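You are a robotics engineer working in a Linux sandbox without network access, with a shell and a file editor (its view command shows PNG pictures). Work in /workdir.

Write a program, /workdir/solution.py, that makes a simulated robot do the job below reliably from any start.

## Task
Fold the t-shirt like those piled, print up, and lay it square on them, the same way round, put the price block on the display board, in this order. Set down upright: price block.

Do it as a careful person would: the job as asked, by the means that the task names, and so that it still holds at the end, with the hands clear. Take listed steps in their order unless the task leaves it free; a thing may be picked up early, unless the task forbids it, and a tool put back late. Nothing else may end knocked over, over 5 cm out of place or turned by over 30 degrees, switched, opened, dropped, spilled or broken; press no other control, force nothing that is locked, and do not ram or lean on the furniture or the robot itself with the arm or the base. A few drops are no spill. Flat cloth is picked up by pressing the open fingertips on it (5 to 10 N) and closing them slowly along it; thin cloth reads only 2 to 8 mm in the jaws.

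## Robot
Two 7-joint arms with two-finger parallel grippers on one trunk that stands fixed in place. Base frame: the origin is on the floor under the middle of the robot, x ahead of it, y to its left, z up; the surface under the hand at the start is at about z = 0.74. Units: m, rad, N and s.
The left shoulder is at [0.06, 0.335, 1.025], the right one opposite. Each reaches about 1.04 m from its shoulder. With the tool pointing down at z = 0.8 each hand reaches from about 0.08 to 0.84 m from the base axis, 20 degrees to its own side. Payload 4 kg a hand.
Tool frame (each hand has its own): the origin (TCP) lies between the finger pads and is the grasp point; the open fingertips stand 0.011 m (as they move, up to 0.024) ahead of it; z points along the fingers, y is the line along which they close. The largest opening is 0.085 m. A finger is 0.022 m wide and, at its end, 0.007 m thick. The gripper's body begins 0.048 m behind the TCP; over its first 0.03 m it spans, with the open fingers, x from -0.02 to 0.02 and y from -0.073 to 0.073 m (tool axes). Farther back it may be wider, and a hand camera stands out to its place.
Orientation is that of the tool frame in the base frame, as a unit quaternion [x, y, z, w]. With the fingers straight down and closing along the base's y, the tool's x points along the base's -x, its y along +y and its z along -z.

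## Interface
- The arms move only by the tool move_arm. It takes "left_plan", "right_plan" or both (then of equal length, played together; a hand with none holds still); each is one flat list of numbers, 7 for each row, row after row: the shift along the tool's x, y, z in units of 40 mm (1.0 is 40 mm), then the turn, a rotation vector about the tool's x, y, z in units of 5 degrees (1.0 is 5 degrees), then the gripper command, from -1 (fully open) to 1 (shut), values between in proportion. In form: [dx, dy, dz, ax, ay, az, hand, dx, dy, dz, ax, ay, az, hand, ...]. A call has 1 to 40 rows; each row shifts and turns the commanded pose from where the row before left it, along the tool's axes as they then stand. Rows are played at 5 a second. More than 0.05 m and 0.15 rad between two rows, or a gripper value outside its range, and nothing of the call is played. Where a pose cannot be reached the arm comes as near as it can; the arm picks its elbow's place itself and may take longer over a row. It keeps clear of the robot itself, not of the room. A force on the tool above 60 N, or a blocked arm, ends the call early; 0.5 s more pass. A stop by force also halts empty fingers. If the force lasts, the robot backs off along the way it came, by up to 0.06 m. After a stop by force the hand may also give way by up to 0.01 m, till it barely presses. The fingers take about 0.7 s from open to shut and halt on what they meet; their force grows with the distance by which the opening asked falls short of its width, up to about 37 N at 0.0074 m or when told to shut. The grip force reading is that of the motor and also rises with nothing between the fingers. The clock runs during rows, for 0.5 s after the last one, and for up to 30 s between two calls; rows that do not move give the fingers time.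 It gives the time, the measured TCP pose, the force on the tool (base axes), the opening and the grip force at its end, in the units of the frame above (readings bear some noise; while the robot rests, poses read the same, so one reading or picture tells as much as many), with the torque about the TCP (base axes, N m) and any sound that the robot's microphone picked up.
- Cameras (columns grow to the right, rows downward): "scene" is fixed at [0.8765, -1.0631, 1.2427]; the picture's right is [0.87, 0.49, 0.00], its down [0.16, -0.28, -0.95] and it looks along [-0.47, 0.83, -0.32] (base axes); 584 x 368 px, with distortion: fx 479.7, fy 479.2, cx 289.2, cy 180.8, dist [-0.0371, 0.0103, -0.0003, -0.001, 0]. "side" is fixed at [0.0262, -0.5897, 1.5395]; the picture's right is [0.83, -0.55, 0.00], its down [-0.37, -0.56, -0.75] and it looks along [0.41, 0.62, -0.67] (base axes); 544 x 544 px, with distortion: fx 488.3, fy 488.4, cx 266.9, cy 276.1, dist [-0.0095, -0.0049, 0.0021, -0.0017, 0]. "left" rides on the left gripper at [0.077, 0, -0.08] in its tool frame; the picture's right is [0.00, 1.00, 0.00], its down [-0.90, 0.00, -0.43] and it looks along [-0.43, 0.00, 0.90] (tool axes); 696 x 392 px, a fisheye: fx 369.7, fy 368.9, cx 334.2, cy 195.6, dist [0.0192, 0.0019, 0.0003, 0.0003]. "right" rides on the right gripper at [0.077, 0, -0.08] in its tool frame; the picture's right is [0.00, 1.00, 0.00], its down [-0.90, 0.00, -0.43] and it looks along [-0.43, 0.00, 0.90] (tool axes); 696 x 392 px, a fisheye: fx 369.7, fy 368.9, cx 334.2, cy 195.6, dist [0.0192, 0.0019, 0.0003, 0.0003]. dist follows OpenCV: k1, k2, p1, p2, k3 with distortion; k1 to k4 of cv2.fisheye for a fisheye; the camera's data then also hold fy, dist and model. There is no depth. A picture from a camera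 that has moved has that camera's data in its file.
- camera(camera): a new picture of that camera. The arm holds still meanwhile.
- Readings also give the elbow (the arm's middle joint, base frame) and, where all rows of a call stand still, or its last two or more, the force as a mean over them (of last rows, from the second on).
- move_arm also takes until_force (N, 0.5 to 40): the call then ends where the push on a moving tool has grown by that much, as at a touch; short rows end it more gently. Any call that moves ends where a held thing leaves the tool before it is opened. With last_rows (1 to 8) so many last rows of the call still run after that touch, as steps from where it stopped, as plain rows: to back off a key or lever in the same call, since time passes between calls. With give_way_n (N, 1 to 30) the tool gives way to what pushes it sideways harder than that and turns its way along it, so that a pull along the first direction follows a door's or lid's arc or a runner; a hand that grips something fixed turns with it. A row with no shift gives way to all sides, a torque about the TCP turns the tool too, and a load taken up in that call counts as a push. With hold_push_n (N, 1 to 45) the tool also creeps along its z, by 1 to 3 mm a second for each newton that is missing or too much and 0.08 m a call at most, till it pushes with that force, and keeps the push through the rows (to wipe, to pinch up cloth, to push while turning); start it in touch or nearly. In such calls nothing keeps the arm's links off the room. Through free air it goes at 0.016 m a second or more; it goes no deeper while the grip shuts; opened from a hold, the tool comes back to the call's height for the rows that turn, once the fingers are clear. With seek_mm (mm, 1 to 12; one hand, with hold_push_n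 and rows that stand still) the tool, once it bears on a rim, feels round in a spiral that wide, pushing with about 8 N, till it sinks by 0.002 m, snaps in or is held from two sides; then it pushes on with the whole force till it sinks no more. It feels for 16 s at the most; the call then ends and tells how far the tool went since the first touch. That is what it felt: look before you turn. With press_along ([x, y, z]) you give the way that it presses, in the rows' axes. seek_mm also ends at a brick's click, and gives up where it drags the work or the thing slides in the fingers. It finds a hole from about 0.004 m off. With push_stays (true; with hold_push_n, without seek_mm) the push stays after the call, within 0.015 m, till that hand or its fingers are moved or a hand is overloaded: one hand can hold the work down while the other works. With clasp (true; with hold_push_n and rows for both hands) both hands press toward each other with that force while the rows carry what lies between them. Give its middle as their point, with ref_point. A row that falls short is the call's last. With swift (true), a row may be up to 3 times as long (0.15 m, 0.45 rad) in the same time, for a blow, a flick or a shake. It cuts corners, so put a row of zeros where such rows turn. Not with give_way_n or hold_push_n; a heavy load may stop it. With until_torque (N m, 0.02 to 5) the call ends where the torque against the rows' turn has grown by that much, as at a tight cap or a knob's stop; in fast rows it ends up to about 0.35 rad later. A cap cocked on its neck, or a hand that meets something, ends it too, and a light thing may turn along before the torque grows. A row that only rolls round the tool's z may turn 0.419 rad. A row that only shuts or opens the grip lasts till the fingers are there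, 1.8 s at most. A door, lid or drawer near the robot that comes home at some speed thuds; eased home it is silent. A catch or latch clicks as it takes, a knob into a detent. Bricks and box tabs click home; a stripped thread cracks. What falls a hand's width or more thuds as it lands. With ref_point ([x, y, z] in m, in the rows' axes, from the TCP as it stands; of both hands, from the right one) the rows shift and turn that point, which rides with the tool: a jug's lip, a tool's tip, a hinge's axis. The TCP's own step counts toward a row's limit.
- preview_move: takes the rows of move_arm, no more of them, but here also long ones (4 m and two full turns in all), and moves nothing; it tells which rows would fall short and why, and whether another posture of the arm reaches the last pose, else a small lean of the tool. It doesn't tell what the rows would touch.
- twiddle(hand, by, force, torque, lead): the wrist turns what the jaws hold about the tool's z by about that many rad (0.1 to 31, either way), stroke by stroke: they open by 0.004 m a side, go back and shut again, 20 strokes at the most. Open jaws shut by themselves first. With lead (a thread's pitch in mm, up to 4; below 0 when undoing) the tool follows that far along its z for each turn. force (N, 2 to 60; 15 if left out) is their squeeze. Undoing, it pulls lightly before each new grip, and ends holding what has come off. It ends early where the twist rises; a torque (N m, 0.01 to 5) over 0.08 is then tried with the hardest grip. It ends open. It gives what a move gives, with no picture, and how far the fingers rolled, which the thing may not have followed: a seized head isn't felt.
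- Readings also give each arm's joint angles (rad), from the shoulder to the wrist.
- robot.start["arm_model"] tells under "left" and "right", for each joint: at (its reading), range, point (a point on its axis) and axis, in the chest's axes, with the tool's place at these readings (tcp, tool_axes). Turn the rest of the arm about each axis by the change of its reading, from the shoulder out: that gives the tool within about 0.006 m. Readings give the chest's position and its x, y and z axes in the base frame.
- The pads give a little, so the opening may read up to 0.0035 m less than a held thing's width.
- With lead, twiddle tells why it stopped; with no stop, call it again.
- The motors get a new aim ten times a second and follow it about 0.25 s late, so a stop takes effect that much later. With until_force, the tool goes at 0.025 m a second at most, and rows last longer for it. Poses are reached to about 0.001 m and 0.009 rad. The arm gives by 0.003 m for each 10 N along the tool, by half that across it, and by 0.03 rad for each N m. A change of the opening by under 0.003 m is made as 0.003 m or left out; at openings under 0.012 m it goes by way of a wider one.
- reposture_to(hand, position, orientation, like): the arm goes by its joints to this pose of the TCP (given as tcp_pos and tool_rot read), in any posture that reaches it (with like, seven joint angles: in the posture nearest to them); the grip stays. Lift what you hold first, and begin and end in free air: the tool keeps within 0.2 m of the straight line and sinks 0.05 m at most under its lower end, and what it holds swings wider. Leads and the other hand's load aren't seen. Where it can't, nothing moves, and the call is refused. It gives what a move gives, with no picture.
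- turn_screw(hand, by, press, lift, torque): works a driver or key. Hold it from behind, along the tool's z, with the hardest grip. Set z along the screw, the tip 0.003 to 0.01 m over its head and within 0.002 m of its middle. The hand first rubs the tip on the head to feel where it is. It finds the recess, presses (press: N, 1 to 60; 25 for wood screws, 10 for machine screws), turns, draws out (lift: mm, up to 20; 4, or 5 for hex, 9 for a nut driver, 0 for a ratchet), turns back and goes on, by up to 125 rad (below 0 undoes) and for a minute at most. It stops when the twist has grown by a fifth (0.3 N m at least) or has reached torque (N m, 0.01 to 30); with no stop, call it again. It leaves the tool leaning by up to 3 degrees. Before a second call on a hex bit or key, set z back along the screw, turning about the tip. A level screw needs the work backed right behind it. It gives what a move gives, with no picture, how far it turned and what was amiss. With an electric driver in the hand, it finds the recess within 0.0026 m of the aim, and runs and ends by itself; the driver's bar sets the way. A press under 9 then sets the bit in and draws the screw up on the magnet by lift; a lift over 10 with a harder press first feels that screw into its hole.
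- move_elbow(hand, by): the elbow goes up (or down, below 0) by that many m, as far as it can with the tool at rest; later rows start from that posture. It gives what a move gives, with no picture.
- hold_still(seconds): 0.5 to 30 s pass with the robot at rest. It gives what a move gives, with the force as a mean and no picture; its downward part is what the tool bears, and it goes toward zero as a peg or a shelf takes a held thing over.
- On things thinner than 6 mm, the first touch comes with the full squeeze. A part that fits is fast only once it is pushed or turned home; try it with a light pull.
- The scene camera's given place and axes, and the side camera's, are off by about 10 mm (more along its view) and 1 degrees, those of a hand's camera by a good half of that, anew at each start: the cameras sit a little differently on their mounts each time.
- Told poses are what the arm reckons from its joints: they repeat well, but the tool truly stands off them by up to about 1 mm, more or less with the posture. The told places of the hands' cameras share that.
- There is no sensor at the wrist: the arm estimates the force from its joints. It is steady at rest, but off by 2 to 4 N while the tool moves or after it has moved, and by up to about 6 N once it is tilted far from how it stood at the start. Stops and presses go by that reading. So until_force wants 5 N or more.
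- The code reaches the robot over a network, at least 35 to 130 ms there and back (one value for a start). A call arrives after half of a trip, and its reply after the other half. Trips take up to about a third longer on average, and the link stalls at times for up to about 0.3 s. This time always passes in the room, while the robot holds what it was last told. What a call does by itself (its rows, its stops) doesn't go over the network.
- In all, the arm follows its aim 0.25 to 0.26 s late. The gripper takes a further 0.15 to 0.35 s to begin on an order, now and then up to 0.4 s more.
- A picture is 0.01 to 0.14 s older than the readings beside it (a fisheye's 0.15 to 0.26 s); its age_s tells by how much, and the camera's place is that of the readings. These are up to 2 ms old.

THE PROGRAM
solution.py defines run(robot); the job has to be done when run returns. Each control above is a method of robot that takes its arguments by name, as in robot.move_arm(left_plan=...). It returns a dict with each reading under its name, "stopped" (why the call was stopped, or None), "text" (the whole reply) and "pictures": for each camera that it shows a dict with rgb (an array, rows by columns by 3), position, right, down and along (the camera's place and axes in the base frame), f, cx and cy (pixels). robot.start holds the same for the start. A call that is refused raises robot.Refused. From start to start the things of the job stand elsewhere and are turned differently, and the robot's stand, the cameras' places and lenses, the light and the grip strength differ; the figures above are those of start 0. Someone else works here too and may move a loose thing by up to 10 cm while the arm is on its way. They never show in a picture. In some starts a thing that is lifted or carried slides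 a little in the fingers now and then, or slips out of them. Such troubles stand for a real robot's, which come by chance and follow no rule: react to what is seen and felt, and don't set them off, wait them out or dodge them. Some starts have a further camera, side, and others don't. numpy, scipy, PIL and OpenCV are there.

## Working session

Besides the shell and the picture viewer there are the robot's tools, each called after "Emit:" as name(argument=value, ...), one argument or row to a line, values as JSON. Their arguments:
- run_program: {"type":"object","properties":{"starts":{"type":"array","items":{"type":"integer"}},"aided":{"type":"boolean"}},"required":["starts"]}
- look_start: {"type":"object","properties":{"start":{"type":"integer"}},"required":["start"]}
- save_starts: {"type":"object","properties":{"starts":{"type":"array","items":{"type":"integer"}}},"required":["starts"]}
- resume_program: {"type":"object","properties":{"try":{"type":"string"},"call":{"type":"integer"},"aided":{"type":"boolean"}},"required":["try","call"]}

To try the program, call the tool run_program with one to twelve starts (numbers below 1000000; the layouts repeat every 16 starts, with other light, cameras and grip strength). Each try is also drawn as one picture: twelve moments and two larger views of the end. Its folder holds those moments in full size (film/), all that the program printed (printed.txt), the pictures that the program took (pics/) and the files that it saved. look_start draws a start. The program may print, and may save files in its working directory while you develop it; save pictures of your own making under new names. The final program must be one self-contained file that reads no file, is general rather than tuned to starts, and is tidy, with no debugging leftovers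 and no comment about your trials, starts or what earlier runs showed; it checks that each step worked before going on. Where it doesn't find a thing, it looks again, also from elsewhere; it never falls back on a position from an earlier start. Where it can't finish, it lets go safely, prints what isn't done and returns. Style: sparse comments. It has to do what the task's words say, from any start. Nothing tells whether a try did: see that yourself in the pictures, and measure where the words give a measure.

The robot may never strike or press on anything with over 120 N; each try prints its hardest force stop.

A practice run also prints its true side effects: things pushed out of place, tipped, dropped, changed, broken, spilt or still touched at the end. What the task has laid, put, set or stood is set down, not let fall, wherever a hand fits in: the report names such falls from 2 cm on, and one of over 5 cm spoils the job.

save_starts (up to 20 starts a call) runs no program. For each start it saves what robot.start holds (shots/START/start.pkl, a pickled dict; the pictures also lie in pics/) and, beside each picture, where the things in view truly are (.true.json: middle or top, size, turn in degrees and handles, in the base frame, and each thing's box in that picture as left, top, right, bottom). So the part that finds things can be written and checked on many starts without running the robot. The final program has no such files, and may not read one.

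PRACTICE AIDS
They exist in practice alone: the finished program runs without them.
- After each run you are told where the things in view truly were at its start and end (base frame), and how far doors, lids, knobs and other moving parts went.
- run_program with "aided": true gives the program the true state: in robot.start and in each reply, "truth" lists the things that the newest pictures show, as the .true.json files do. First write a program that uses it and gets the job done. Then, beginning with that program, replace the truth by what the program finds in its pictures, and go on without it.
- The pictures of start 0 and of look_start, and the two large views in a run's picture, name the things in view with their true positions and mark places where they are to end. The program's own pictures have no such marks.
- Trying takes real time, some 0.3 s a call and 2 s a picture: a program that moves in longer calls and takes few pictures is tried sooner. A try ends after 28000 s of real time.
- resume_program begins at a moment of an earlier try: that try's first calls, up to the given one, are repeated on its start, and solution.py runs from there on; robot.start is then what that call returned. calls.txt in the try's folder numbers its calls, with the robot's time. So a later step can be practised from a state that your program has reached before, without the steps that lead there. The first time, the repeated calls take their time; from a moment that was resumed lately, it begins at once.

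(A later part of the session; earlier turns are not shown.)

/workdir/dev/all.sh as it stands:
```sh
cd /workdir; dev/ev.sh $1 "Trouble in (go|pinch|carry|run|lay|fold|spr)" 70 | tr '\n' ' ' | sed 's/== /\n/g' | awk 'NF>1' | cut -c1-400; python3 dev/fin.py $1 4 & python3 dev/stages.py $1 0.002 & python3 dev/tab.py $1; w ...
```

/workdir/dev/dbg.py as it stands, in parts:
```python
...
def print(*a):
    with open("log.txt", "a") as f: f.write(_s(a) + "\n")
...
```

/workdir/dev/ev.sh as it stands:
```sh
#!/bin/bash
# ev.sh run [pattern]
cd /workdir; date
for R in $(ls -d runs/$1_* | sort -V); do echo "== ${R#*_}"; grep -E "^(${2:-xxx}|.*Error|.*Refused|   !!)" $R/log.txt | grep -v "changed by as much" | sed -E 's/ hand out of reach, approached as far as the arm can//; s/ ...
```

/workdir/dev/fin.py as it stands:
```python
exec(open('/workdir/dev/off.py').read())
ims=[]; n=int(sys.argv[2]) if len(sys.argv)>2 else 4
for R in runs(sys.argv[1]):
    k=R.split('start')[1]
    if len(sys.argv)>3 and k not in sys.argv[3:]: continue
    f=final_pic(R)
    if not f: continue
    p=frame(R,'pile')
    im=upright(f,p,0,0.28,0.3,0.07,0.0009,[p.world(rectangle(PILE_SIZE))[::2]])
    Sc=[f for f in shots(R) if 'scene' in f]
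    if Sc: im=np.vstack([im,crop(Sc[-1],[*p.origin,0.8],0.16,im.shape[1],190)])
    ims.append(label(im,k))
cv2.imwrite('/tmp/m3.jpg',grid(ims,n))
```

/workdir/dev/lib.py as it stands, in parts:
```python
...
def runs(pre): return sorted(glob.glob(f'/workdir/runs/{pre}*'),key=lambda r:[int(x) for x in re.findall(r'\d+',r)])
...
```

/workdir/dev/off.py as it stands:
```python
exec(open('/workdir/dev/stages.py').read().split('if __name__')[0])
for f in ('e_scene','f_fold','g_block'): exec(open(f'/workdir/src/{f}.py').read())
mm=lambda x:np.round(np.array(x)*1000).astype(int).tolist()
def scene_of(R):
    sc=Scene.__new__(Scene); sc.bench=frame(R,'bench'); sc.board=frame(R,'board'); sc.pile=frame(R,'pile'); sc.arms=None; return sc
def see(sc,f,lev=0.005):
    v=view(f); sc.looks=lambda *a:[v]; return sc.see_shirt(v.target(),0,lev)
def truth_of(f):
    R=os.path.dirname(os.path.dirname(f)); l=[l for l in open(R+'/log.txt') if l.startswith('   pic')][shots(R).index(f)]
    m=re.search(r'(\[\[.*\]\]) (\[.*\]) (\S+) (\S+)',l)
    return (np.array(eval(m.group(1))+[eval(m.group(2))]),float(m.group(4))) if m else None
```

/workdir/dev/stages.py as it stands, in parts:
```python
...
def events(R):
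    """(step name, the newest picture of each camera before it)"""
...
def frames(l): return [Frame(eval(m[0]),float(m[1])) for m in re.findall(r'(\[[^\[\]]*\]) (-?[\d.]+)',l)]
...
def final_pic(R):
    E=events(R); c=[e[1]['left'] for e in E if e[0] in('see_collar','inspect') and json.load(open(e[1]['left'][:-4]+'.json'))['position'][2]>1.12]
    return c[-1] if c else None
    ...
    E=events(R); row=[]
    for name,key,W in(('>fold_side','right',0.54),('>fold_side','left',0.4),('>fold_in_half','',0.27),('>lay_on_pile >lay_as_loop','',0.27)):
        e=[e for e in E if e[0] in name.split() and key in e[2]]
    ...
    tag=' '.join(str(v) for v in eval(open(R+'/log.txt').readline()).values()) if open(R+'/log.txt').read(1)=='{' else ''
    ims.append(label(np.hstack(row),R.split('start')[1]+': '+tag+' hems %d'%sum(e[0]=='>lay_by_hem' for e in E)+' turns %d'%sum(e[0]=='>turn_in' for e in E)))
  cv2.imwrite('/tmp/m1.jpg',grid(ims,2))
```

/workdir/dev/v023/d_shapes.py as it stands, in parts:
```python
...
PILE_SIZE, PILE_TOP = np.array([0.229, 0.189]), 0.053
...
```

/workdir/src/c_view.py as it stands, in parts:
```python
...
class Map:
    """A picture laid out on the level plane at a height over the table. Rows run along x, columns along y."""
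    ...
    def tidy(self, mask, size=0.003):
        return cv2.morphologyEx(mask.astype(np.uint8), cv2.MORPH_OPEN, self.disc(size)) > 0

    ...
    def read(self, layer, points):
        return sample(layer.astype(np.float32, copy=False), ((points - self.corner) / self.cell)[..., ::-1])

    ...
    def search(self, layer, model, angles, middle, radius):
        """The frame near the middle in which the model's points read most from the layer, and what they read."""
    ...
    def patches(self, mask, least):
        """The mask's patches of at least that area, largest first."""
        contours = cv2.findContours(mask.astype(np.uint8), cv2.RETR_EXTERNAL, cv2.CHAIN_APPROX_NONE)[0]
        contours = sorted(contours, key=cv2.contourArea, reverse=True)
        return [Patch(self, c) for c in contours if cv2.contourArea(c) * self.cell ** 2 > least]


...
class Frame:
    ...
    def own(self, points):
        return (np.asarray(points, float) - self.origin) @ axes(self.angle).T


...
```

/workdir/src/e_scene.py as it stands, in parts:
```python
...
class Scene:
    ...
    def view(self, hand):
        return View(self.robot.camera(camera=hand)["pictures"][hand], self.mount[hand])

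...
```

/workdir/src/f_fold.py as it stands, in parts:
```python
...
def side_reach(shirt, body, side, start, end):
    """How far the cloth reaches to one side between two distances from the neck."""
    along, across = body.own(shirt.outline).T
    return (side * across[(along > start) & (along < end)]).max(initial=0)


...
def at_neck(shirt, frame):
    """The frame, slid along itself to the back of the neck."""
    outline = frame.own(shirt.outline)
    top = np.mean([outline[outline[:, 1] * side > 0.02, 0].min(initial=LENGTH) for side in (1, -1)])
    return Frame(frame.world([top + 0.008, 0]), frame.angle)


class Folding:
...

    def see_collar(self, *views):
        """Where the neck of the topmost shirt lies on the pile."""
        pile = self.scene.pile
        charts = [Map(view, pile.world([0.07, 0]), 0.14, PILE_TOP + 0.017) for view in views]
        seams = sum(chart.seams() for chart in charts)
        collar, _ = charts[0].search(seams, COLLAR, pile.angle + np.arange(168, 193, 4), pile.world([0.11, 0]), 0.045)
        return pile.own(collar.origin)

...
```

Emit:
run_program(
  starts=[60,61,62,63,64,65,66,67,68,69,70,71],
  aided=false,
)

```text
start 60: the program ran to its end; ended at 212 s after 89 calls; force stops 0; side effects: none; picture: runs/024_start60/film.png
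truly, at the start (base frame, m): yellow t-shirt middle [0.678, -0.338, 0.772], its own corners (two of the hem, then the upper outer ends) [[0.599, -0.327, 0.741], [0.672, -0.333, 0.741], [0.707, -0.444, 0.741], [0.639, -0.252, 0.741]], the middle of its top edge [0.756, -0.377, 0.745], 21% lying open; price block middle [0.587, 0.545, 0.758], turned -91.0 degrees; display board top [0.509, 0.3, 0.752], turned -93.0 degrees; folded yellow t-shirt middle [0.672, 0.289, 0.783], turned -92.0 degrees; display board middle [0.639, 0.293, 0.746], turned -93.0 degrees; folded yellow t-shirt middle [0.675, 0.292, 0.762], turned -94.0 degrees
truly, at the end (base frame, m): yellow t-shirt middle [0.675, 0.286, 0.805], its own corners (two of the hem, then the upper outer ends) [[0.748, 0.35, 0.801], [0.758, 0.244, 0.798], [0.731, 0.328, 0.811], [0.74, 0.268, 0.8]], the middle of its top edge [0.795, 0.281, 0.788], 30% lying open; price block middle [0.509, 0.303, 0.77], turned -93.0 degrees; display board top [0.509, 0.3, 0.752], turned -93.0 degrees; folded yellow t-shirt middle [0.672, 0.289, 0.783], turned -92.0 degrees; display board middle [0.639, 0.293, 0.746], turned -93.0 degrees; folded yellow t-shirt middle [0.675, 0.292, 0.762], turned -94.0 degrees

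start 61: the program ran to its end; ended at 233 s after 94 calls; force stops 0; side effects: none; picture: runs/024_start61/film.png
truly, at the start (base frame, m): yellow t-shirt middle [0.645, -0.473, 0.772], its own corners (two of the hem, then the upper outer ends) [[0.57, -0.448, 0.741], [0.64, -0.467, 0.741], [0.655, -0.583, 0.741], [0.623, -0.381, 0.741]], the middle of its top edge [0.715, -0.525, 0.745], 20% lying open; price block middle [0.534, 0.4, 0.758], turned -64.0 degrees; display board top [0.452, 0.15, 0.752], turned -85.0 degrees; folded yellow t-shirt middle [0.615, 0.161, 0.783], turned -84.0 degrees; folded yellow t-shirt middle [0.618, 0.165, 0.762], turned -86.0 degrees; display board middle [0.582, 0.161, 0.746], turned -85.0 degrees
truly, at the end (base frame, m): yellow t-shirt middle [0.627, 0.165, 0.8], its own corners (two of the hem, then the upper outer ends) [[0.662, 0.304, 0.749], [0.7, 0.046, 0.771], [0.711, 0.161, 0.798], [0.73, 0.217, 0.797]], the middle of its top edge [0.743, 0.173, 0.777], 35% lying open; price block middle [0.454, 0.148, 0.77], turned -85.0 degrees; display board top [0.452, 0.15, 0.752], turned -85.0 degrees

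start 62: the program ran to its end; ended at 198 s after 82 calls; force stops 0; side effects: none; picture: runs/024_start62/film.png
truly, at the start (base frame, m): yellow t-shirt middle [0.518, 0.024, 0.772], its own corners (two of the hem, then the upper outer ends) [[0.447, -0.013, 0.741], [0.51, 0.024, 0.741], [0.603, -0.046, 0.741], [0.436, 0.072, 0.741]], the middle of its top edge [0.604, 0.037, 0.745], 20% lying open; price block middle [0.413, 0.911, 0.758], turned -81.0 degrees; display board top [0.381, 0.712, 0.752], turned -105.0 degrees; folded yellow t-shirt middle [0.538, 0.667, 0.783], turned -105.0 degrees; folded yellow t-shirt middle [0.542, 0.669, 0.762], turned -106.0 degrees; display board middle [0.507, 0.678, 0.746], turned -105.0 degrees
truly, at the end (base frame, m): yellow t-shirt middle [0.52, 0.662, 0.811], its own corners (two of the hem, then the upper outer ends) [[0.603, 0.664, 0.805], [0.571, 0.589, 0.796], [0.574, 0.682, 0.825], [0.567, 0.6, 0.799]], the middle of its top edge [0.632, 0.63, 0.795], 26% lying open; price block middle [0.377, 0.71, 0.77], turned -105.0 degrees; display board top [0.381, 0.712, 0.752], turned -105.0 degrees; folded yellow t-shirt middle [0.538, 0.667, 0.783], turned -105.0 degrees; display board middle [0.507, 0.678, 0.746], turned -105.0 degrees; folded yellow t-shirt middle [0.542, 0.669, 0.762], turned -106.0 degrees

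start 63: the program ran to its end; ended at 200 s after 85 calls; force stops 0; side effects: none; picture: runs/024_start63/film.png
truly, at the start (base frame, m): yellow t-shirt middle [0.459, -0.403, 0.772], its own corners (two of the hem, then the upper outer ends) [[0.382, -0.422, 0.741], [0.452, -0.401, 0.741], [0.526, -0.491, 0.741], [0.392, -0.337, 0.741]], the middle of its top edge [0.546, -0.411, 0.745], 21% lying open; price block middle [0.43, 0.504, 0.758], turned -69.0 degrees; display board top [0.365, 0.31, 0.752], turned -93.0 degrees; folded yellow t-shirt middle [0.528, 0.298, 0.783], turned -93.0 degrees; folded yellow t-shirt middle [0.531, 0.301, 0.762], turned -94.0 degrees; display board middle [0.495, 0.302, 0.746], turned -93.0 degrees
truly, at the end (base frame, m): yellow t-shirt middle [0.518, 0.304, 0.806], its own corners (two of the hem, then the upper outer ends) [[0.612, 0.363, 0.795], [0.6, 0.25, 0.8], [0.556, 0.339, 0.803], [0.571, 0.251, 0.808]], the middle of its top edge [0.643, 0.297, 0.795], 28% lying open; price block middle [0.366, 0.312, 0.77], turned -93.0 degrees; display board top [0.365, 0.31, 0.752], turned -93.0 degrees; folded yellow t-shirt middle [0.529, 0.298, 0.783], turned -93.0 degrees; display board middle [0.495, 0.302, 0.746], turned -93.0 degrees; folded yellow t-shirt middle [0.531, 0.301, 0.762], turned -94.0 degrees

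start 64: the program ran to its end; ended at 205 s after 84 calls; force stops 0; side effects: none; picture: runs/024_start64/film.png
truly, at the start (base frame, m): yellow t-shirt middle [0.53, -0.367, 0.772], its own corners (two of the hem, then the upper outer ends) [[0.456, -0.396, 0.741], [0.523, -0.366, 0.741], [0.608, -0.445, 0.741], [0.454, -0.311, 0.741]], the middle of its top edge [0.617, -0.363, 0.745], 20% lying open; price block middle [0.403, 0.467, 0.758], turned -84.0 degrees; display board top [0.376, 0.209, 0.752], turned -74.0 degrees; folded yellow t-shirt middle [0.534, 0.253, 0.783], turned -73.0 degrees; folded yellow t-shirt middle [0.536, 0.256, 0.762], turned -74.0 degrees; display board middle [0.501, 0.245, 0.746], turned -74.0 degrees
truly, at the end (base frame, m): yellow t-shirt middle [0.527, 0.248, 0.806], its own corners (two of the hem, then the upper outer ends) [[0.601, 0.328, 0.803], [0.62, 0.229, 0.802], [0.569, 0.295, 0.812], [0.601, 0.219, 0.803]], the middle of its top edge [0.64, 0.275, 0.795], 28% lying open; price block middle [0.377, 0.206, 0.77], turned -74.0 degrees; display board top [0.376, 0.209, 0.752], turned -74.0 degrees; folded yellow t-shirt middle [0.534, 0.253, 0.783], turned -73.0 degrees; display board middle [0.501, 0.245, 0.746], turned -74.0 degrees; folded yellow t-shirt middle [0.535, 0.256, 0.762], turned -74.0 degrees

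start 65: the program ran to its end; ended at 198 s after 87 calls; force stops 0; side effects: none; picture: runs/024_start65/film.png
truly, at the start (base frame, m): yellow t-shirt middle [0.639, -0.446, 0.772], its own corners (two of the hem, then the upper outer ends) [[0.561, -0.434, 0.741], [0.633, -0.441, 0.741], [0.666, -0.553, 0.741], [0.602, -0.359, 0.741]], the middle of its top edge [0.716, -0.487, 0.745], 21% lying open; price block middle [0.585, 0.312, 0.758], turned -87.0 degrees; display board top [0.515, 0.114, 0.752], turned -88.0 degrees; folded yellow t-shirt middle [0.679, 0.118, 0.783], turned -87.0 degrees; display board middle [0.645, 0.119, 0.746], turned -88.0 degrees; folded yellow t-shirt middle [0.681, 0.121, 0.762], turned -89.0 degrees
truly, at the end (base frame, m): yellow t-shirt middle [0.673, 0.119, 0.806], its own corners (two of the hem, then the upper outer ends) [[0.74, 0.203, 0.801], [0.747, 0.068, 0.803], [0.725, 0.164, 0.81], [0.747, 0.076, 0.806]], the middle of its top edge [0.804, 0.122, 0.79], 30% lying open; price block middle [0.514, 0.114, 0.77], turned -88.0 degrees; display board top [0.515, 0.114, 0.752], turned -88.0 degrees; folded yellow t-shirt middle [0.678, 0.118, 0.783], turned -87.0 degrees; display board middle [0.645, 0.119, 0.746], turned -88.0 degrees; folded yellow t-shirt middle [0.681, 0.121, 0.762], turned -89.0 degrees

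start 66: the program ran to its end; ended at 204 s after 80 calls; force stops 0; side effects: none; picture: runs/024_start66/film.png
truly, at the start (base frame, m): yellow t-shirt middle [0.652, -0.438, 0.772], its own corners (two of the hem, then the upper outer ends) [[0.573, -0.447, 0.741], [0.645, -0.435, 0.741], [0.707, -0.534, 0.741], [0.592, -0.365, 0.741]], the middle of its top edge [0.737, -0.456, 0.745], 21% lying open; price block middle [0.511, 0.403, 0.758], turned -84.0 degrees; display board top [0.46, 0.152, 0.752], turned -87.0 degrees; folded yellow t-shirt middle [0.624, 0.158, 0.783], turned -86.0 degrees; display board middle [0.59, 0.158, 0.746], turned -87.0 degrees; folded yellow t-shirt middle [0.626, 0.161, 0.762], turned -88.0 degrees
truly, at the end (base frame, m): yellow t-shirt middle [0.612, 0.157, 0.809], its own corners (two of the hem, then the upper outer ends) [[0.693, 0.196, 0.796], [0.691, 0.111, 0.803], [0.668, 0.201, 0.812], [0.658, 0.098, 0.811]], the middle of its top edge [0.737, 0.175, 0.794], 27% lying open; price block middle [0.458, 0.157, 0.77], turned -87.0 degrees; display board top [0.46, 0.152, 0.752], turned -87.0 degrees; folded yellow t-shirt middle [0.624, 0.158, 0.783], turned -86.0 degrees; display board middle [0.59, 0.158, 0.746], turned -87.0 degrees; folded yellow t-shirt middle [0.626, 0.161, 0.762], turned -88.0 degrees

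start 67: the program ran to its end; ended at 194 s after 82 calls; force stops 0; side effects: none; picture: runs/024_start67/film.png
truly, at the start (base frame, m): yellow t-shirt middle [0.681, -0.469, 0.772], its own corners (two of the hem, then the upper outer ends) [[0.604, -0.449, 0.741], [0.676, -0.463, 0.741], [0.697, -0.578, 0.741], [0.652, -0.379, 0.741]], the middle of its top edge [0.754, -0.516, 0.745], 21% lying open; price block middle [0.519, 0.378, 0.758], turned -63.0 degrees; display board top [0.461, 0.207, 0.752], turned -97.0 degrees; folded yellow t-shirt middle [0.623, 0.185, 0.783], turned -96.0 degrees; folded yellow t-shirt middle [0.626, 0.188, 0.762], turned -98.0 degrees; display board middle [0.59, 0.191, 0.746], turned -97.0 degrees
truly, at the end (base frame, m): yellow t-shirt middle [0.627, 0.189, 0.805], its own corners (two of the hem, then the upper outer ends) [[0.708, 0.245, 0.798], [0.689, 0.127, 0.795], [0.685, 0.215, 0.811], [0.701, 0.153, 0.794]], the middle of its top edge [0.748, 0.169, 0.781], 31% lying open; price block middle [0.462, 0.211, 0.77], turned -97.0 degrees; display board top [0.461, 0.207, 0.752], turned -97.0 degrees; folded yellow t-shirt middle [0.622, 0.185, 0.783], turned -96.0 degrees; display board middle [0.59, 0.191, 0.746], turned -97.0 degrees; folded yellow t-shirt middle [0.626, 0.188, 0.762], turned -98.0 degrees

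start 68: the program ran to its end; ended at 211 s after 85 calls; force stops 0; side effects: none; picture: runs/024_start68/film.png
truly, at the start (base frame, m): yellow t-shirt middle [0.443, -0.579, 0.772], its own corners (two of the hem, then the upper outer ends) [[0.364, -0.569, 0.741], [0.437, -0.575, 0.741], [0.473, -0.685, 0.741], [0.403, -0.493, 0.741]], the middle of its top edge [0.521, -0.617, 0.745], 21% lying open; price block middle [0.411, 0.31, 0.758], turned -92.0 degrees; display board top [0.377, 0.084, 0.752], turned -88.0 degrees; folded yellow t-shirt middle [0.54, 0.087, 0.783], turned -88.0 degrees; folded yellow t-shirt middle [0.543, 0.09, 0.762], turned -89.0 degrees; display board middle [0.507, 0.088, 0.746], turned -88.0 degrees
truly, at the end (base frame, m): yellow t-shirt middle [0.547, 0.091, 0.804], its own corners (two of the hem, then the upper outer ends) [[0.604, 0.151, 0.801], [0.601, -0.025, 0.796], [0.612, 0.116, 0.804], [0.648, 0.097, 0.796]], the middle of its top edge [0.666, 0.088, 0.77], 33% lying open; price block middle [0.377, 0.084, 0.77], turned -88.0 degrees; display board top [0.377, 0.084, 0.752], turned -88.0 degrees; folded yellow t-shirt middle [0.54, 0.087, 0.783], turned -88.0 degrees; display board middle [0.507, 0.088, 0.746], turned -88.0 degrees; folded yellow t-shirt middle [0.543, 0.09, 0.762], turned -89.0 degrees

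start 69: the program ran to its end; ended at 230 s after 90 calls; force stops 0; side effects: none; picture: runs/024_start69/film.png
truly, at the start (base frame, m): yellow t-shirt middle [0.505, -0.268, 0.772], its own corners (two of the hem, then the upper outer ends) [[0.426, -0.275, 0.741], [0.498, -0.265, 0.741], [0.557, -0.365, 0.741], [0.448, -0.193, 0.741]], the middle of its top edge [0.589, -0.289, 0.745], 21% lying open; price block middle [0.472, 0.503, 0.758], turned -101.0 degrees; display board top [0.426, 0.291, 0.752], turned -88.0 degrees; folded yellow t-shirt middle [0.589, 0.295, 0.783], turned -87.0 degrees; folded yellow t-shirt middle [0.592, 0.299, 0.762], turned -88.0 degrees; display board middle [0.556, 0.296, 0.746], turned -88.0 degrees
truly, at the end (base frame, m): yellow t-shirt middle [0.587, 0.294, 0.805], its own corners (two of the hem, then the upper outer ends) [[0.677, 0.362, 0.795], [0.662, 0.242, 0.797], [0.652, 0.319, 0.806], [0.669, 0.276, 0.795]], the middle of its top edge [0.71, 0.295, 0.792], 30% lying open; price block middle [0.422, 0.286, 0.77], turned -88.0 degrees; display board top [0.426, 0.291, 0.752], turned -88.0 degrees; folded yellow t-shirt middle [0.589, 0.295, 0.783], turned -87.0 degrees; display board middle [0.556, 0.296, 0.746], turned -88.0 degrees; folded yellow t-shirt middle [0.592, 0.299, 0.762], turned -88.0 degrees

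start 70: the program ran to its end; ended at 216 s after 100 calls; force stops 0; side effects: none; picture: runs/024_start70/film.png
truly, at the start (base frame, m): yellow t-shirt middle [0.707, -0.388, 0.772], its own corners (two of the hem, then the upper outer ends) [[0.63, -0.367, 0.741], [0.702, -0.382, 0.741], [0.723, -0.497, 0.741], [0.679, -0.297, 0.741]], the middle of its top edge [0.779, -0.436, 0.745], 20% lying open; price block middle [0.599, 0.504, 0.758], turned -114.0 degrees; display board top [0.569, 0.258, 0.752], turned -95.0 degrees; folded yellow t-shirt middle [0.732, 0.241, 0.783], turned -95.0 degrees; display board middle [0.699, 0.246, 0.746], turned -95.0 degrees; folded yellow t-shirt middle [0.735, 0.244, 0.762], turned -96.0 degrees
truly, at the end (base frame, m): yellow t-shirt middle [0.743, 0.235, 0.804], its own corners (two of the hem, then the upper outer ends) [[0.852, 0.343, 0.773], [0.83, 0.112, 0.76], [0.781, 0.249, 0.811], [0.818, 0.232, 0.809]], the middle of its top edge [0.839, 0.232, 0.803], 30% lying open; price block middle [0.572, 0.255, 0.77], turned -95.0 degrees; display board top [0.569, 0.258, 0.752], turned -95.0 degrees

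start 71: the program ran to its end; ended at 224 s after 96 calls; force stops 0; side effects: none; picture: runs/024_start71/film.png
truly, at the start (base frame, m): yellow t-shirt middle [0.389, -0.446, 0.772], its own corners (two of the hem, then the upper outer ends) [[0.313, -0.467, 0.741], [0.382, -0.444, 0.741], [0.458, -0.532, 0.741], [0.32, -0.382, 0.741]], the middle of its top edge [0.476, -0.451, 0.745], 21% lying open; price block middle [0.358, 0.454, 0.758], turned -83.0 degrees; display board top [0.311, 0.197, 0.752], turned -93.0 degrees; folded yellow t-shirt middle [0.474, 0.187, 0.783], turned -92.0 degrees; folded yellow t-shirt middle [0.477, 0.19, 0.762], turned -94.0 degrees; display board middle [0.441, 0.191, 0.746], turned -93.0 degrees
truly, at the end (base frame, m): yellow t-shirt middle [0.478, 0.192, 0.807], its own corners (two of the hem, then the upper outer ends) [[0.567, 0.23, 0.795], [0.557, 0.146, 0.8], [0.522, 0.227, 0.814], [0.528, 0.153, 0.812]], the middle of its top edge [0.598, 0.186, 0.783], 27% lying open; price block middle [0.313, 0.198, 0.77], turned -93.0 degrees; display board top [0.311, 0.197, 0.752], turned -93.0 degrees; folded yellow t-shirt middle [0.474, 0.187, 0.783], turned -92.0 degrees; display board middle [0.441, 0.191, 0.746], turned -93.0 degrees; folded yellow t-shirt middle [0.477, 0.19, 0.762], turned -94.0 degrees
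```

```bash
cd /workdir && cat > dev/tab.py <<'E'
exec(open('/workdir/dev/off.py').read())
from multiprocessing import Pool
def one(R):
  out=[R.split('start')[1]]
  try:
    E=events(R); sc=scene_of(R); p=sc.pile
    out+=['h%dt%d'%(sum(e[0]=='>lay_by_hem' for e in E),sum(e[0]=='>turn_in' for e in E))]
    e=[e for e in E if e[0]=='>fold_in_half'][-1]; b=frames(e[2])[0]; st=see(sc,e[1]['any'],0.008)
    i=[j for j,e in enumerate(E) if e[0]=='>lay_on_pile'][-1]; sh=see(sc,E[i][1]['any'],0.012); b=at_neck(sh,b); s1=b.own(sh.outline)
    out+=['hemW',mm(sum(side_reach(st,b,s,0.38,0.41) for s in(1,-1))),'L',[mm(s1[abs(s1[:,1]-y)<0.01,0].max()) for y in(0.055,-0.055)],'W',[mm(sum(side_reach(sh,b,s,x-0.02,x+0.02) for s in(1,-1))) for x in(0.06,0.18)]]
    out+=['w',*['/'.join(re.findall(r'w=(\S+)',e[2])) for e in E[i:] if e[0]=='pinch'],'F','/'.join(re.findall(r'F=\[.*?, .*?, (.*?)\]',[e for e in E[i:] if e[0]=='pinch'][-1][2]))]
    out+=['col',*[mm(eval(re.search(r'\[.*?\]',e[2]).group(0))) for e in E[i:] if e[0]=='see_collar']]
    ch=Map(view(final_pic(R)),p.origin,0.25,PILE_TOP+0.012)
    pa=ch.patches(ch.tidy(ch.yellow,0.006),0.02)[0]; o=p.own(pa.outline)
    out+=['box',mm(o.min(0)),mm(o.max(0)),mm(np.ptp(o,axis=0)),round(pa.area/np.ptp(o,axis=0).prod(),2),[e[2].split()[1][0] for e in E if e[0]=='inspect']]
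  except Exception as x: out.append(repr(x)[:60])
  return ' '.join(str(x).replace(' ','').replace("'","") for x in out)
print('\n'.join(Pool(6).map(one,sum((runs(a) for a in sys.argv[1:]),[]))))
E
sed -i 's/if Sc: im=np.vstack/if Sc and os.environ.get("SC"): im=np.vstack/' dev/fin.py; dev/all.sh 024
```

```text
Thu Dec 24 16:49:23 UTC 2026 
start71    !! 82 stopped in left hand): the held thing left the tool; the comm Trouble in go stopped in left hand): the held thing left the tool; the 
60 h1t4 hemW 151 L [213,210] W [181,179] w 7.6/7.2 F 4.6/9.7 col [128,-12] [125,1] [125,0] box [-115,-100] [133,103] [248,203] 0.84 [T]
61 h1t4 hemW 159 L [222,217] W [192,183] w 5.6/4.0 F 6.6/5.9 col [132,-12] [123,-8] [126,8] box [-108,-119] [131,123] [239,242] 0.79 [F]
62 h1t4 hemW 140 L [204,205] W [166,165] w 7.6/8.0 F 9.0/9.1 col [125,2] [102,-7] box [-130,-105] [106,86] [236,190] 0.83 [T]
63 h1t4 hemW 163 L [204,204] W [180,177] w 7.5/8.5 F 9.7/11.4 col [117,4] [110,10] box [-117,-85] [118,102] [234,188] 0.9 [T]
64 h1t4 hemW 164 L [209,212] W [185,181] w 6.8/6.8 F 8.2/9.7 col [118,-7] [111,-7] box [-118,-107] [116,101] [234,208] 0.83 [T]
65 h1t4 hemW 159 L [221,219] W [190,181] w 6.0/6.4 F 5.7/6.2 col [125,11] [128,3] [123,4] box [-120,-93] [128,99] [248,192] 0.89 [T]
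66 h1t4 hemW 148 L [214,212] W [170,175] w 7.2/7.2 F 6.4/14.0 col [132,5] [113,18] box [-120,-88] [120,92] [240,180] 0.89 [T]
67 h1t4 hemW 161 L [217,218] W [181,183] w 7.5/7.5 F 8.9/8.8 col [133,2] [132,3] box [-110,-97] [129,104] [239,202] 0.86 [T]
68 h1t4 hemW 167 L [224,222] W [191,194] w 4.6/4.6 F 6.2/8.5 col [142,4] [138,8] box [-114,-112] [128,111] [242,223] 0.83 [F]
69 h1t4 hemW 156 L [213,214] W [177,174] w 8.4/7.6 F 7.9/7.9 col [125,13] [124,2] [118,6] box [-118,-106] [125,107] [244,213] 0.83 [T]
70 h1t4 hemW 150 L [191,189] W [184,168] w 7.3/7.3 F 8.6/10.2 col [109,14] [112,11] [114,7] [100,8] box [-106,-115] [115,119] [221,234] 0.81 [F]
71 h1t4 hemW 157 L [205,217] W [175,180] w 7.3/6.7 F 9.9/8.0 col [136,0] [127,13] box [-107,-85] [124,100] [230,185] 0.91 [T]
```

View /tmp/m1.jpg

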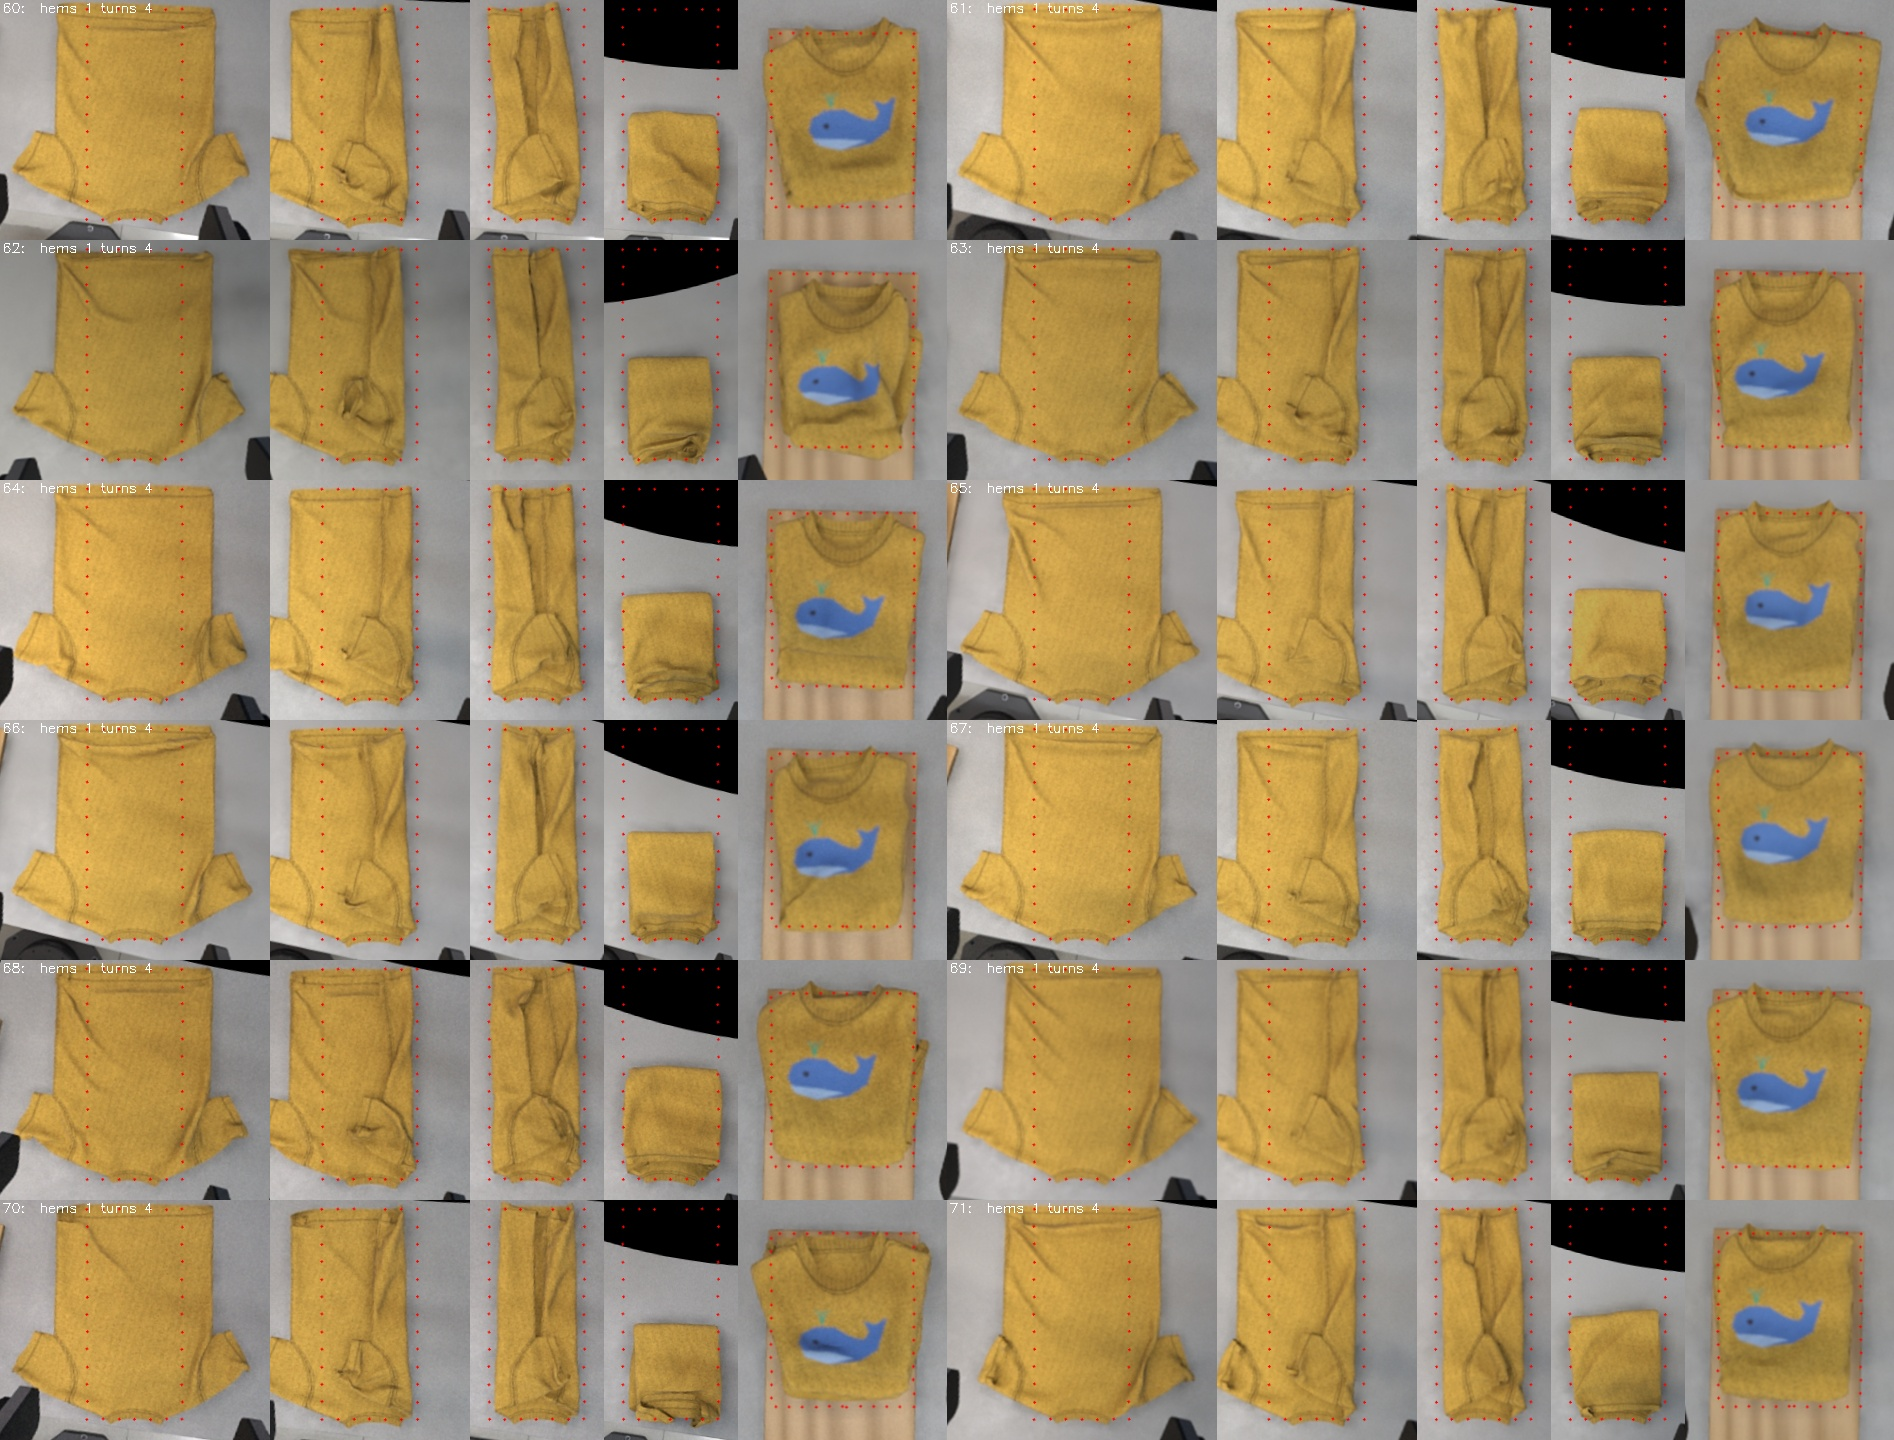

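```bash
cd /workdir; for s in 62 70; do sed -n '/>fold_in_half/,/inspect/p' runs/024_start$s/log.txt | grep -E "^(>|pinch|carry|board)" | sed -E 's/ t=[0-9]+ real=[0-9]+//; s/F=\[[^]]*\] //g' | head -14; done; cat > /tmp/u.py <<'E'
exec(open('/workdir/dev/off.py').read())
for R in runs('023')+runs('024'):
    E=events(R); i=[j for j,e in enumerate(E) if e[0]=='>fold_in_half'][-1]; b=frames(E[i][2])[0]
    at=lambda l:[np.array(eval(x)) for x in re.findall(r'at=(\[.*?\])',l)]; o=lambda l:[eval(x) for x in re.findall(r' o=(\[.*?\])',l)]
    j=[j for j,e in enumerate(E) if e[0]=='>lay_on_pile'][-1]; b2=frames(E[j][2])[0]
    print(R[-2:],mm([b.own(p[:2])[0] for p in at(E[i+1][2])]),[round(k[2]-b.angle) for k in o(E[i+1][2])],re.findall(r'w=(\S+)',E[i+1][2]),'neck moved',mm(b.own(b2.origin)[0]),'grip',mm([b.own(p[:2])[0]+0.031 for p in at(E[j+1][2])]))
E
python3 /tmp/u.py
```

```text
>fold_in_half #48   [0.424, 0.177] -9.0
pinch | l at=[0.83, 0.173, 0.0] w=4.8 o=[16, -42, -69] | r at=[0.815, 0.092, 0.0] w=5.2 o=[19, 37, 63]
carry | l at=[0.649, 0.187, 0.15] w=4.4 o=[-4, -25, -99] | r at=[0.635, 0.099, 0.15] w=5.2 o=[4, 25, 81]
carry | l at=[0.468, 0.215, 0.018] w=4.4 o=[11, -27, -99] | r at=[0.456, 0.127, 0.018] w=5.2 o=[19, 22, 81]
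board [0.505, 0.676] -15.2 pile [0.538, 0.665] -13.8
>lay_on_pile #57   [0.425, 0.177] -9.0
pinch | l at=[0.604, 0.203, 0.0] w=7.6 o=[-4, -24, -99] | r at=[0.588, 0.099, 0.0] w=8.0 o=[4, 24, 81]
carry | l at=[0.493, 0.22, 0.3] w=7.2 o=[-4, -25, -99] | r at=[0.476, 0.117, 0.3] w=8.0 o=[4, 25, 81]
carry | l at=[0.675, 0.64, 0.266] w=6.8 o=[22, -21, -104] | r at=[0.65, 0.538, 0.267] w=7.2 o=[50, 74, 76]
carry | l at=[0.475, 0.73, 0.093] w=6.8 o=[4, -27, -104] | r at=[0.449, 0.628, 0.093] w=7.2 o=[30, 74, 76]
carry | l at=[0.462, 0.729, 0.065] w=6.4 o=[28, -33, -104] | r at=[0.436, 0.627, 0.065] w=7.2 o=[28, 73, 76]
>fold_in_half #48   [0.526, -0.196] 8.9
pinch | l at=[0.929, -0.088, 0.0] w=2.7 o=[47, -38, -39] | r at=[0.943, -0.173, 0.0] w=4.7 o=[40, 40, 45]
carry | l at=[0.736, -0.116, 0.15] w=2.5 o=[11, -27, -81] | r at=[0.751, -0.208, 0.15] w=3.2 o=[1, 24, 99]
carry | l at=[0.543, -0.147, 0.018] w=2.5 o=[19, -22, -81] | r at=[0.556, -0.238, 0.018] w=3.2 o=[11, 27, 99]
board [0.7, 0.245] -5.1 pile [0.734, 0.24] -3.7
>lay_on_pile #58   [0.515, -0.198] 8.9
pinch | l at=[0.667, -0.13, 0.0] w=7.3 o=[4, -24, -81] | r at=[0.681, -0.238, 0.0] w=7.3 o=[-4, 24, 99]
carry | l at=[0.568, -0.145, 0.301] w=6.5 o=[4, -25, -81] | r at=[0.584, -0.253, 0.299] w=5.5 o=[-4, 25, 99]
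carry | l at=[0.885, 0.279, 0.253] w=6.0 o=[31, -23, -94] | r at=[0.878, 0.17, 0.251] w=5.3 o=[45, 34, 86]
carry | l at=[0.667, 0.294, 0.093] w=6.0 o=[8, -26, -94] | r at=[0.662, 0.185, 0.093] w=3.2 o=[12, 24, 86]
carry | l at=[0.825, 0.283, 0.273] w=6.0 o=[22, -25, -94] | r at=[0.818, 0.174, 0.271] w=3.2 o=[36, 31, 86]
carry | l at=[0.885, 0.279, 0.249] w=4.7 o=[30, -23, -94] | r at=[0.878, 0.17, 0.256] w=3.2 o=[45, 34, 86]
carry | l at=[0.672, 0.293, 0.092] w=4.7 o=[8, -26, -94] | r at=[0.658, 0.185, 0.094] w=3.2 o=[12, 24, 86]
carry | l at=[0.825, 0.283, 0.269] w=4.7 o=[22, -25, -94] | r at=[0.818, 0.174, 0.276] w=3.2 o=[36, 31, 86]
48 [399, 407] [-72, 54] ['5.3', '4.4'] neck moved 0 grip [213, 218]
49 [403, 411] [-60, 42] ['4.8', '3.2'] neck moved 0 grip [222, 223]
50 [409, 415] [-72, 48] ['2.5', '1.5'] neck moved 0 grip [213, 220]
51 [396, 409] [-72, 54] ['2.7', '4.4'] neck moved -1 grip [230, 233]
52 [405, 409] [-72, 48] ['2.4', '2.0'] neck moved -3 grip [217, 220]
53 [404, 406] [-72, 60] ['4.8', '4.4'] neck moved -1 grip [230, 231]
54 [399, 412] [-48, 36] ['3.7', '4.8'] neck moved 0 grip [198, 193]
55 [402, 405] [-78, 54] ['4.4', '5.7'] neck moved -1 grip [223, 214]
56 [402, 396] [-78, 54] ['4.7', '6.0'] neck moved 2 grip [218, 216]
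57 [406, 409] [-66, 42] ['4.0', '4.0'] neck moved 2 grip [222, 222]
58 [405, 411] [-78, 54] ['4.3', '2.9'] neck moved 5 grip [215, 212]
59 [401, 404] [-78, 54] ['1.9', '1.9'] neck moved -3 grip [237, 237]
60 [396, 413] [-66, 54] ['4.0', '4.9'] neck moved 1 grip [214, 211]
61 [400, 408] [-72, 48] ['2.0', '2.3'] neck moved -2 grip [220, 215]
62 [402, 399] [-60, 72] ['4.8', '5.2'] neck moved 1 grip [205, 205]
63 [399, 400] [-72, 60] ['4.7', '5.5'] neck moved 2 grip [205, 207]
64 [402, 406] [-78, 54] ['5.3', '4.7'] neck moved -1 grip [207, 212]
65 [409, 410] [-66, 36] ['1.6', '2.0'] neck moved -4 grip [217, 213]
66 [407, 406] [-78, 48] ['2.7', '4.2'] neck moved -3 grip [211, 209]
67 [398, 409] [-72, 54] ['2.0', '2.4'] neck moved -1 grip [215, 216]
68 [401, 414] [-66, 42] ['1.8', '3.8'] neck moved -5 grip [218, 216]
69 [401, 403] [-78, 60] ['4.3', '3.2'] neck moved 0 grip [212, 213]
70 [415, 416] [-48, 36] ['2.7', '4.7'] neck moved -11 grip [181, 178]
71 [400, 406] [-72, 54] ['2.5', '3.5'] neck moved -3 grip [201, 214]
```

```bash
cd /workdir && cat > /tmp/u.py <<'E'
exec(open('/workdir/dev/off.py').read())
X=[];Y=[]
for r,hx in(('022',44),('023',46),('024',40)):
  for R in runs(r):
    E=events(R); sc=scene_of(R); i=[j for j,e in enumerate(E) if e[0]=='>fold_in_half'][-1]; b=frames(E[i][2])[0]
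    at=lambda l:[np.array(eval(x)) for x in re.findall(r'at=(\[.*?\])',l)]; o=lambda l:[eval(x) for x in re.findall(r' o=(\[.*?\])',l)]; w=lambda l:[float(x) for x in re.findall(r'w=(\S+)',l)]
    j=[j for j,e in enumerate(E) if e[0]=='>lay_on_pile'][-1]; s1=b.own(see(sc,E[j][1]['any'],0.012).outline)
    if r!='022': print(R[-2:],*['%.1f/%.1f'%tuple(w(e[2])) for e in E[j:] if e[0] in('pinch','carry')])
    for k,y in enumerate((0.055,-0.055)):
        f=lambda k:[b.own(at(E[i+1][2])[k][:2])[0]*1000-405,w(E[i+2][2])[k]-3.3,np.array(o(E[i+1][2])[k][:2])@b.ahead-25]
        X.append([1,1-2*k,*f(k),*f(1-k)]); Y.append(s1[abs(s1[:,1]-y)<0.01,0].max()*1000-(hx-40)/2)
X=np.array(X);Y=np.array(Y); c=np.linalg.lstsq(X,Y,rcond=None)[0]; print(c.round(2),Y.std().round(1),(Y-X@c).std().round(1),X.std(0).round(1),X[::2].mean(0).round(1))
E
python3 /tmp/u.py
```

```text
48 8.5/7.1 8.0/6.9 7.6/6.9 7.6/6.9 7.6/6.4
49 6.8/7.2 6.4/6.8 6.0/6.8 6.0/6.4 6.0/6.4 6.0/6.4 6.0/6.0 6.0/6.0
50 6.8/7.1 6.5/6.8 6.5/6.5 6.5/6.5 6.5/6.5 6.5/6.5 6.5/6.5 5.9/5.9
51 6.1/6.3 5.7/6.3 5.7/6.1 5.7/6.1 5.3/6.1
52 6.4/7.1 6.0/6.9 4.3/6.4 4.3/6.4 4.3/6.4 4.3/6.4 4.3/6.4 4.3/6.4
53 6.7/7.8 6.3/6.7 5.9/6.3 5.9/6.3 5.9/6.3
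54 7.0/7.0 7.0/6.7 6.3/5.9 6.3/4.8 5.9/4.8
55 6.1/6.3 6.1/6.1 6.1/6.1 6.1/6.1 6.1/5.7 6.1/5.7 6.1/5.7 6.1/5.7
56 7.3/6.7 6.5/5.5 6.5/5.5 6.5/5.5 6.5/5.5 6.5/5.5 6.5/5.5 6.5/5.3
57 6.8/6.8 6.5/6.5 6.5/6.1 6.5/6.1 6.1/6.1
58 8.4/7.9 7.6/5.3 7.2/3.6 7.2/3.6 7.2/3.6
59 6.0/6.5 6.0/6.0 6.0/6.0 6.0/6.0 6.0/6.0 6.0/6.0 6.0/6.0 5.3/6.0
60 7.6/7.2 5.9/6.8 4.3/5.9 4.3/5.9 4.3/5.6 4.3/5.6 4.3/5.2 4.3/4.9
61 5.6/4.0 2.6/3.6 2.6/3.6 2.6/3.6 2.6/3.6 2.6/3.6 2.6/3.6 2.6/3.6
62 7.6/8.0 7.2/8.0 6.8/7.2 6.8/7.2 6.4/7.2
63 7.5/8.5 6.7/8.0 6.5/8.0 6.5/8.0 6.5/7.5
64 6.8/6.8 6.5/6.8 5.9/6.8 5.9/6.5 6.5/6.5
65 6.0/6.4 4.8/6.0 4.8/4.4 4.8/4.4 4.8/4.4 4.4/4.4 4.4/4.4 4.4/4.0
66 7.2/7.2 7.2/6.8 6.8/6.5 6.8/6.1 6.8/6.1
67 7.5/7.5 4.8/6.1 3.7/6.1 3.7/6.1 3.7/6.1
68 4.6/4.6 3.8/3.8 3.8/3.5 3.8/3.5 3.8/3.5
69 8.4/7.6 7.1/7.1 7.1/6.9 7.1/6.9 7.1/6.4 7.1/6.4 6.9/6.4 7.1/6.4
70 7.3/7.3 6.5/5.5 6.0/5.3 6.0/3.2 6.0/3.2 4.7/3.2 4.7/3.2 4.7/3.2 4.7/2.7 4.7/2.7 4.5/2.7
71 7.3/6.7 6.5/6.0 6.5/4.7 6.5/4.7 6.5/4.5
[ 2.0625e+02  4.0000e-02 -2.1000e-01 -3.3000e+00 -2.3000e-01 -6.0000e-02
 -8.8000e-01 -4.2000e-01] 7.8 5.1 [0.  1.  6.1 1.1 8.8 6.1 1.1 8.8] [ 1.   1.  -2.9 -0.5 -7.4  2.5 -0.1  2. ]
```

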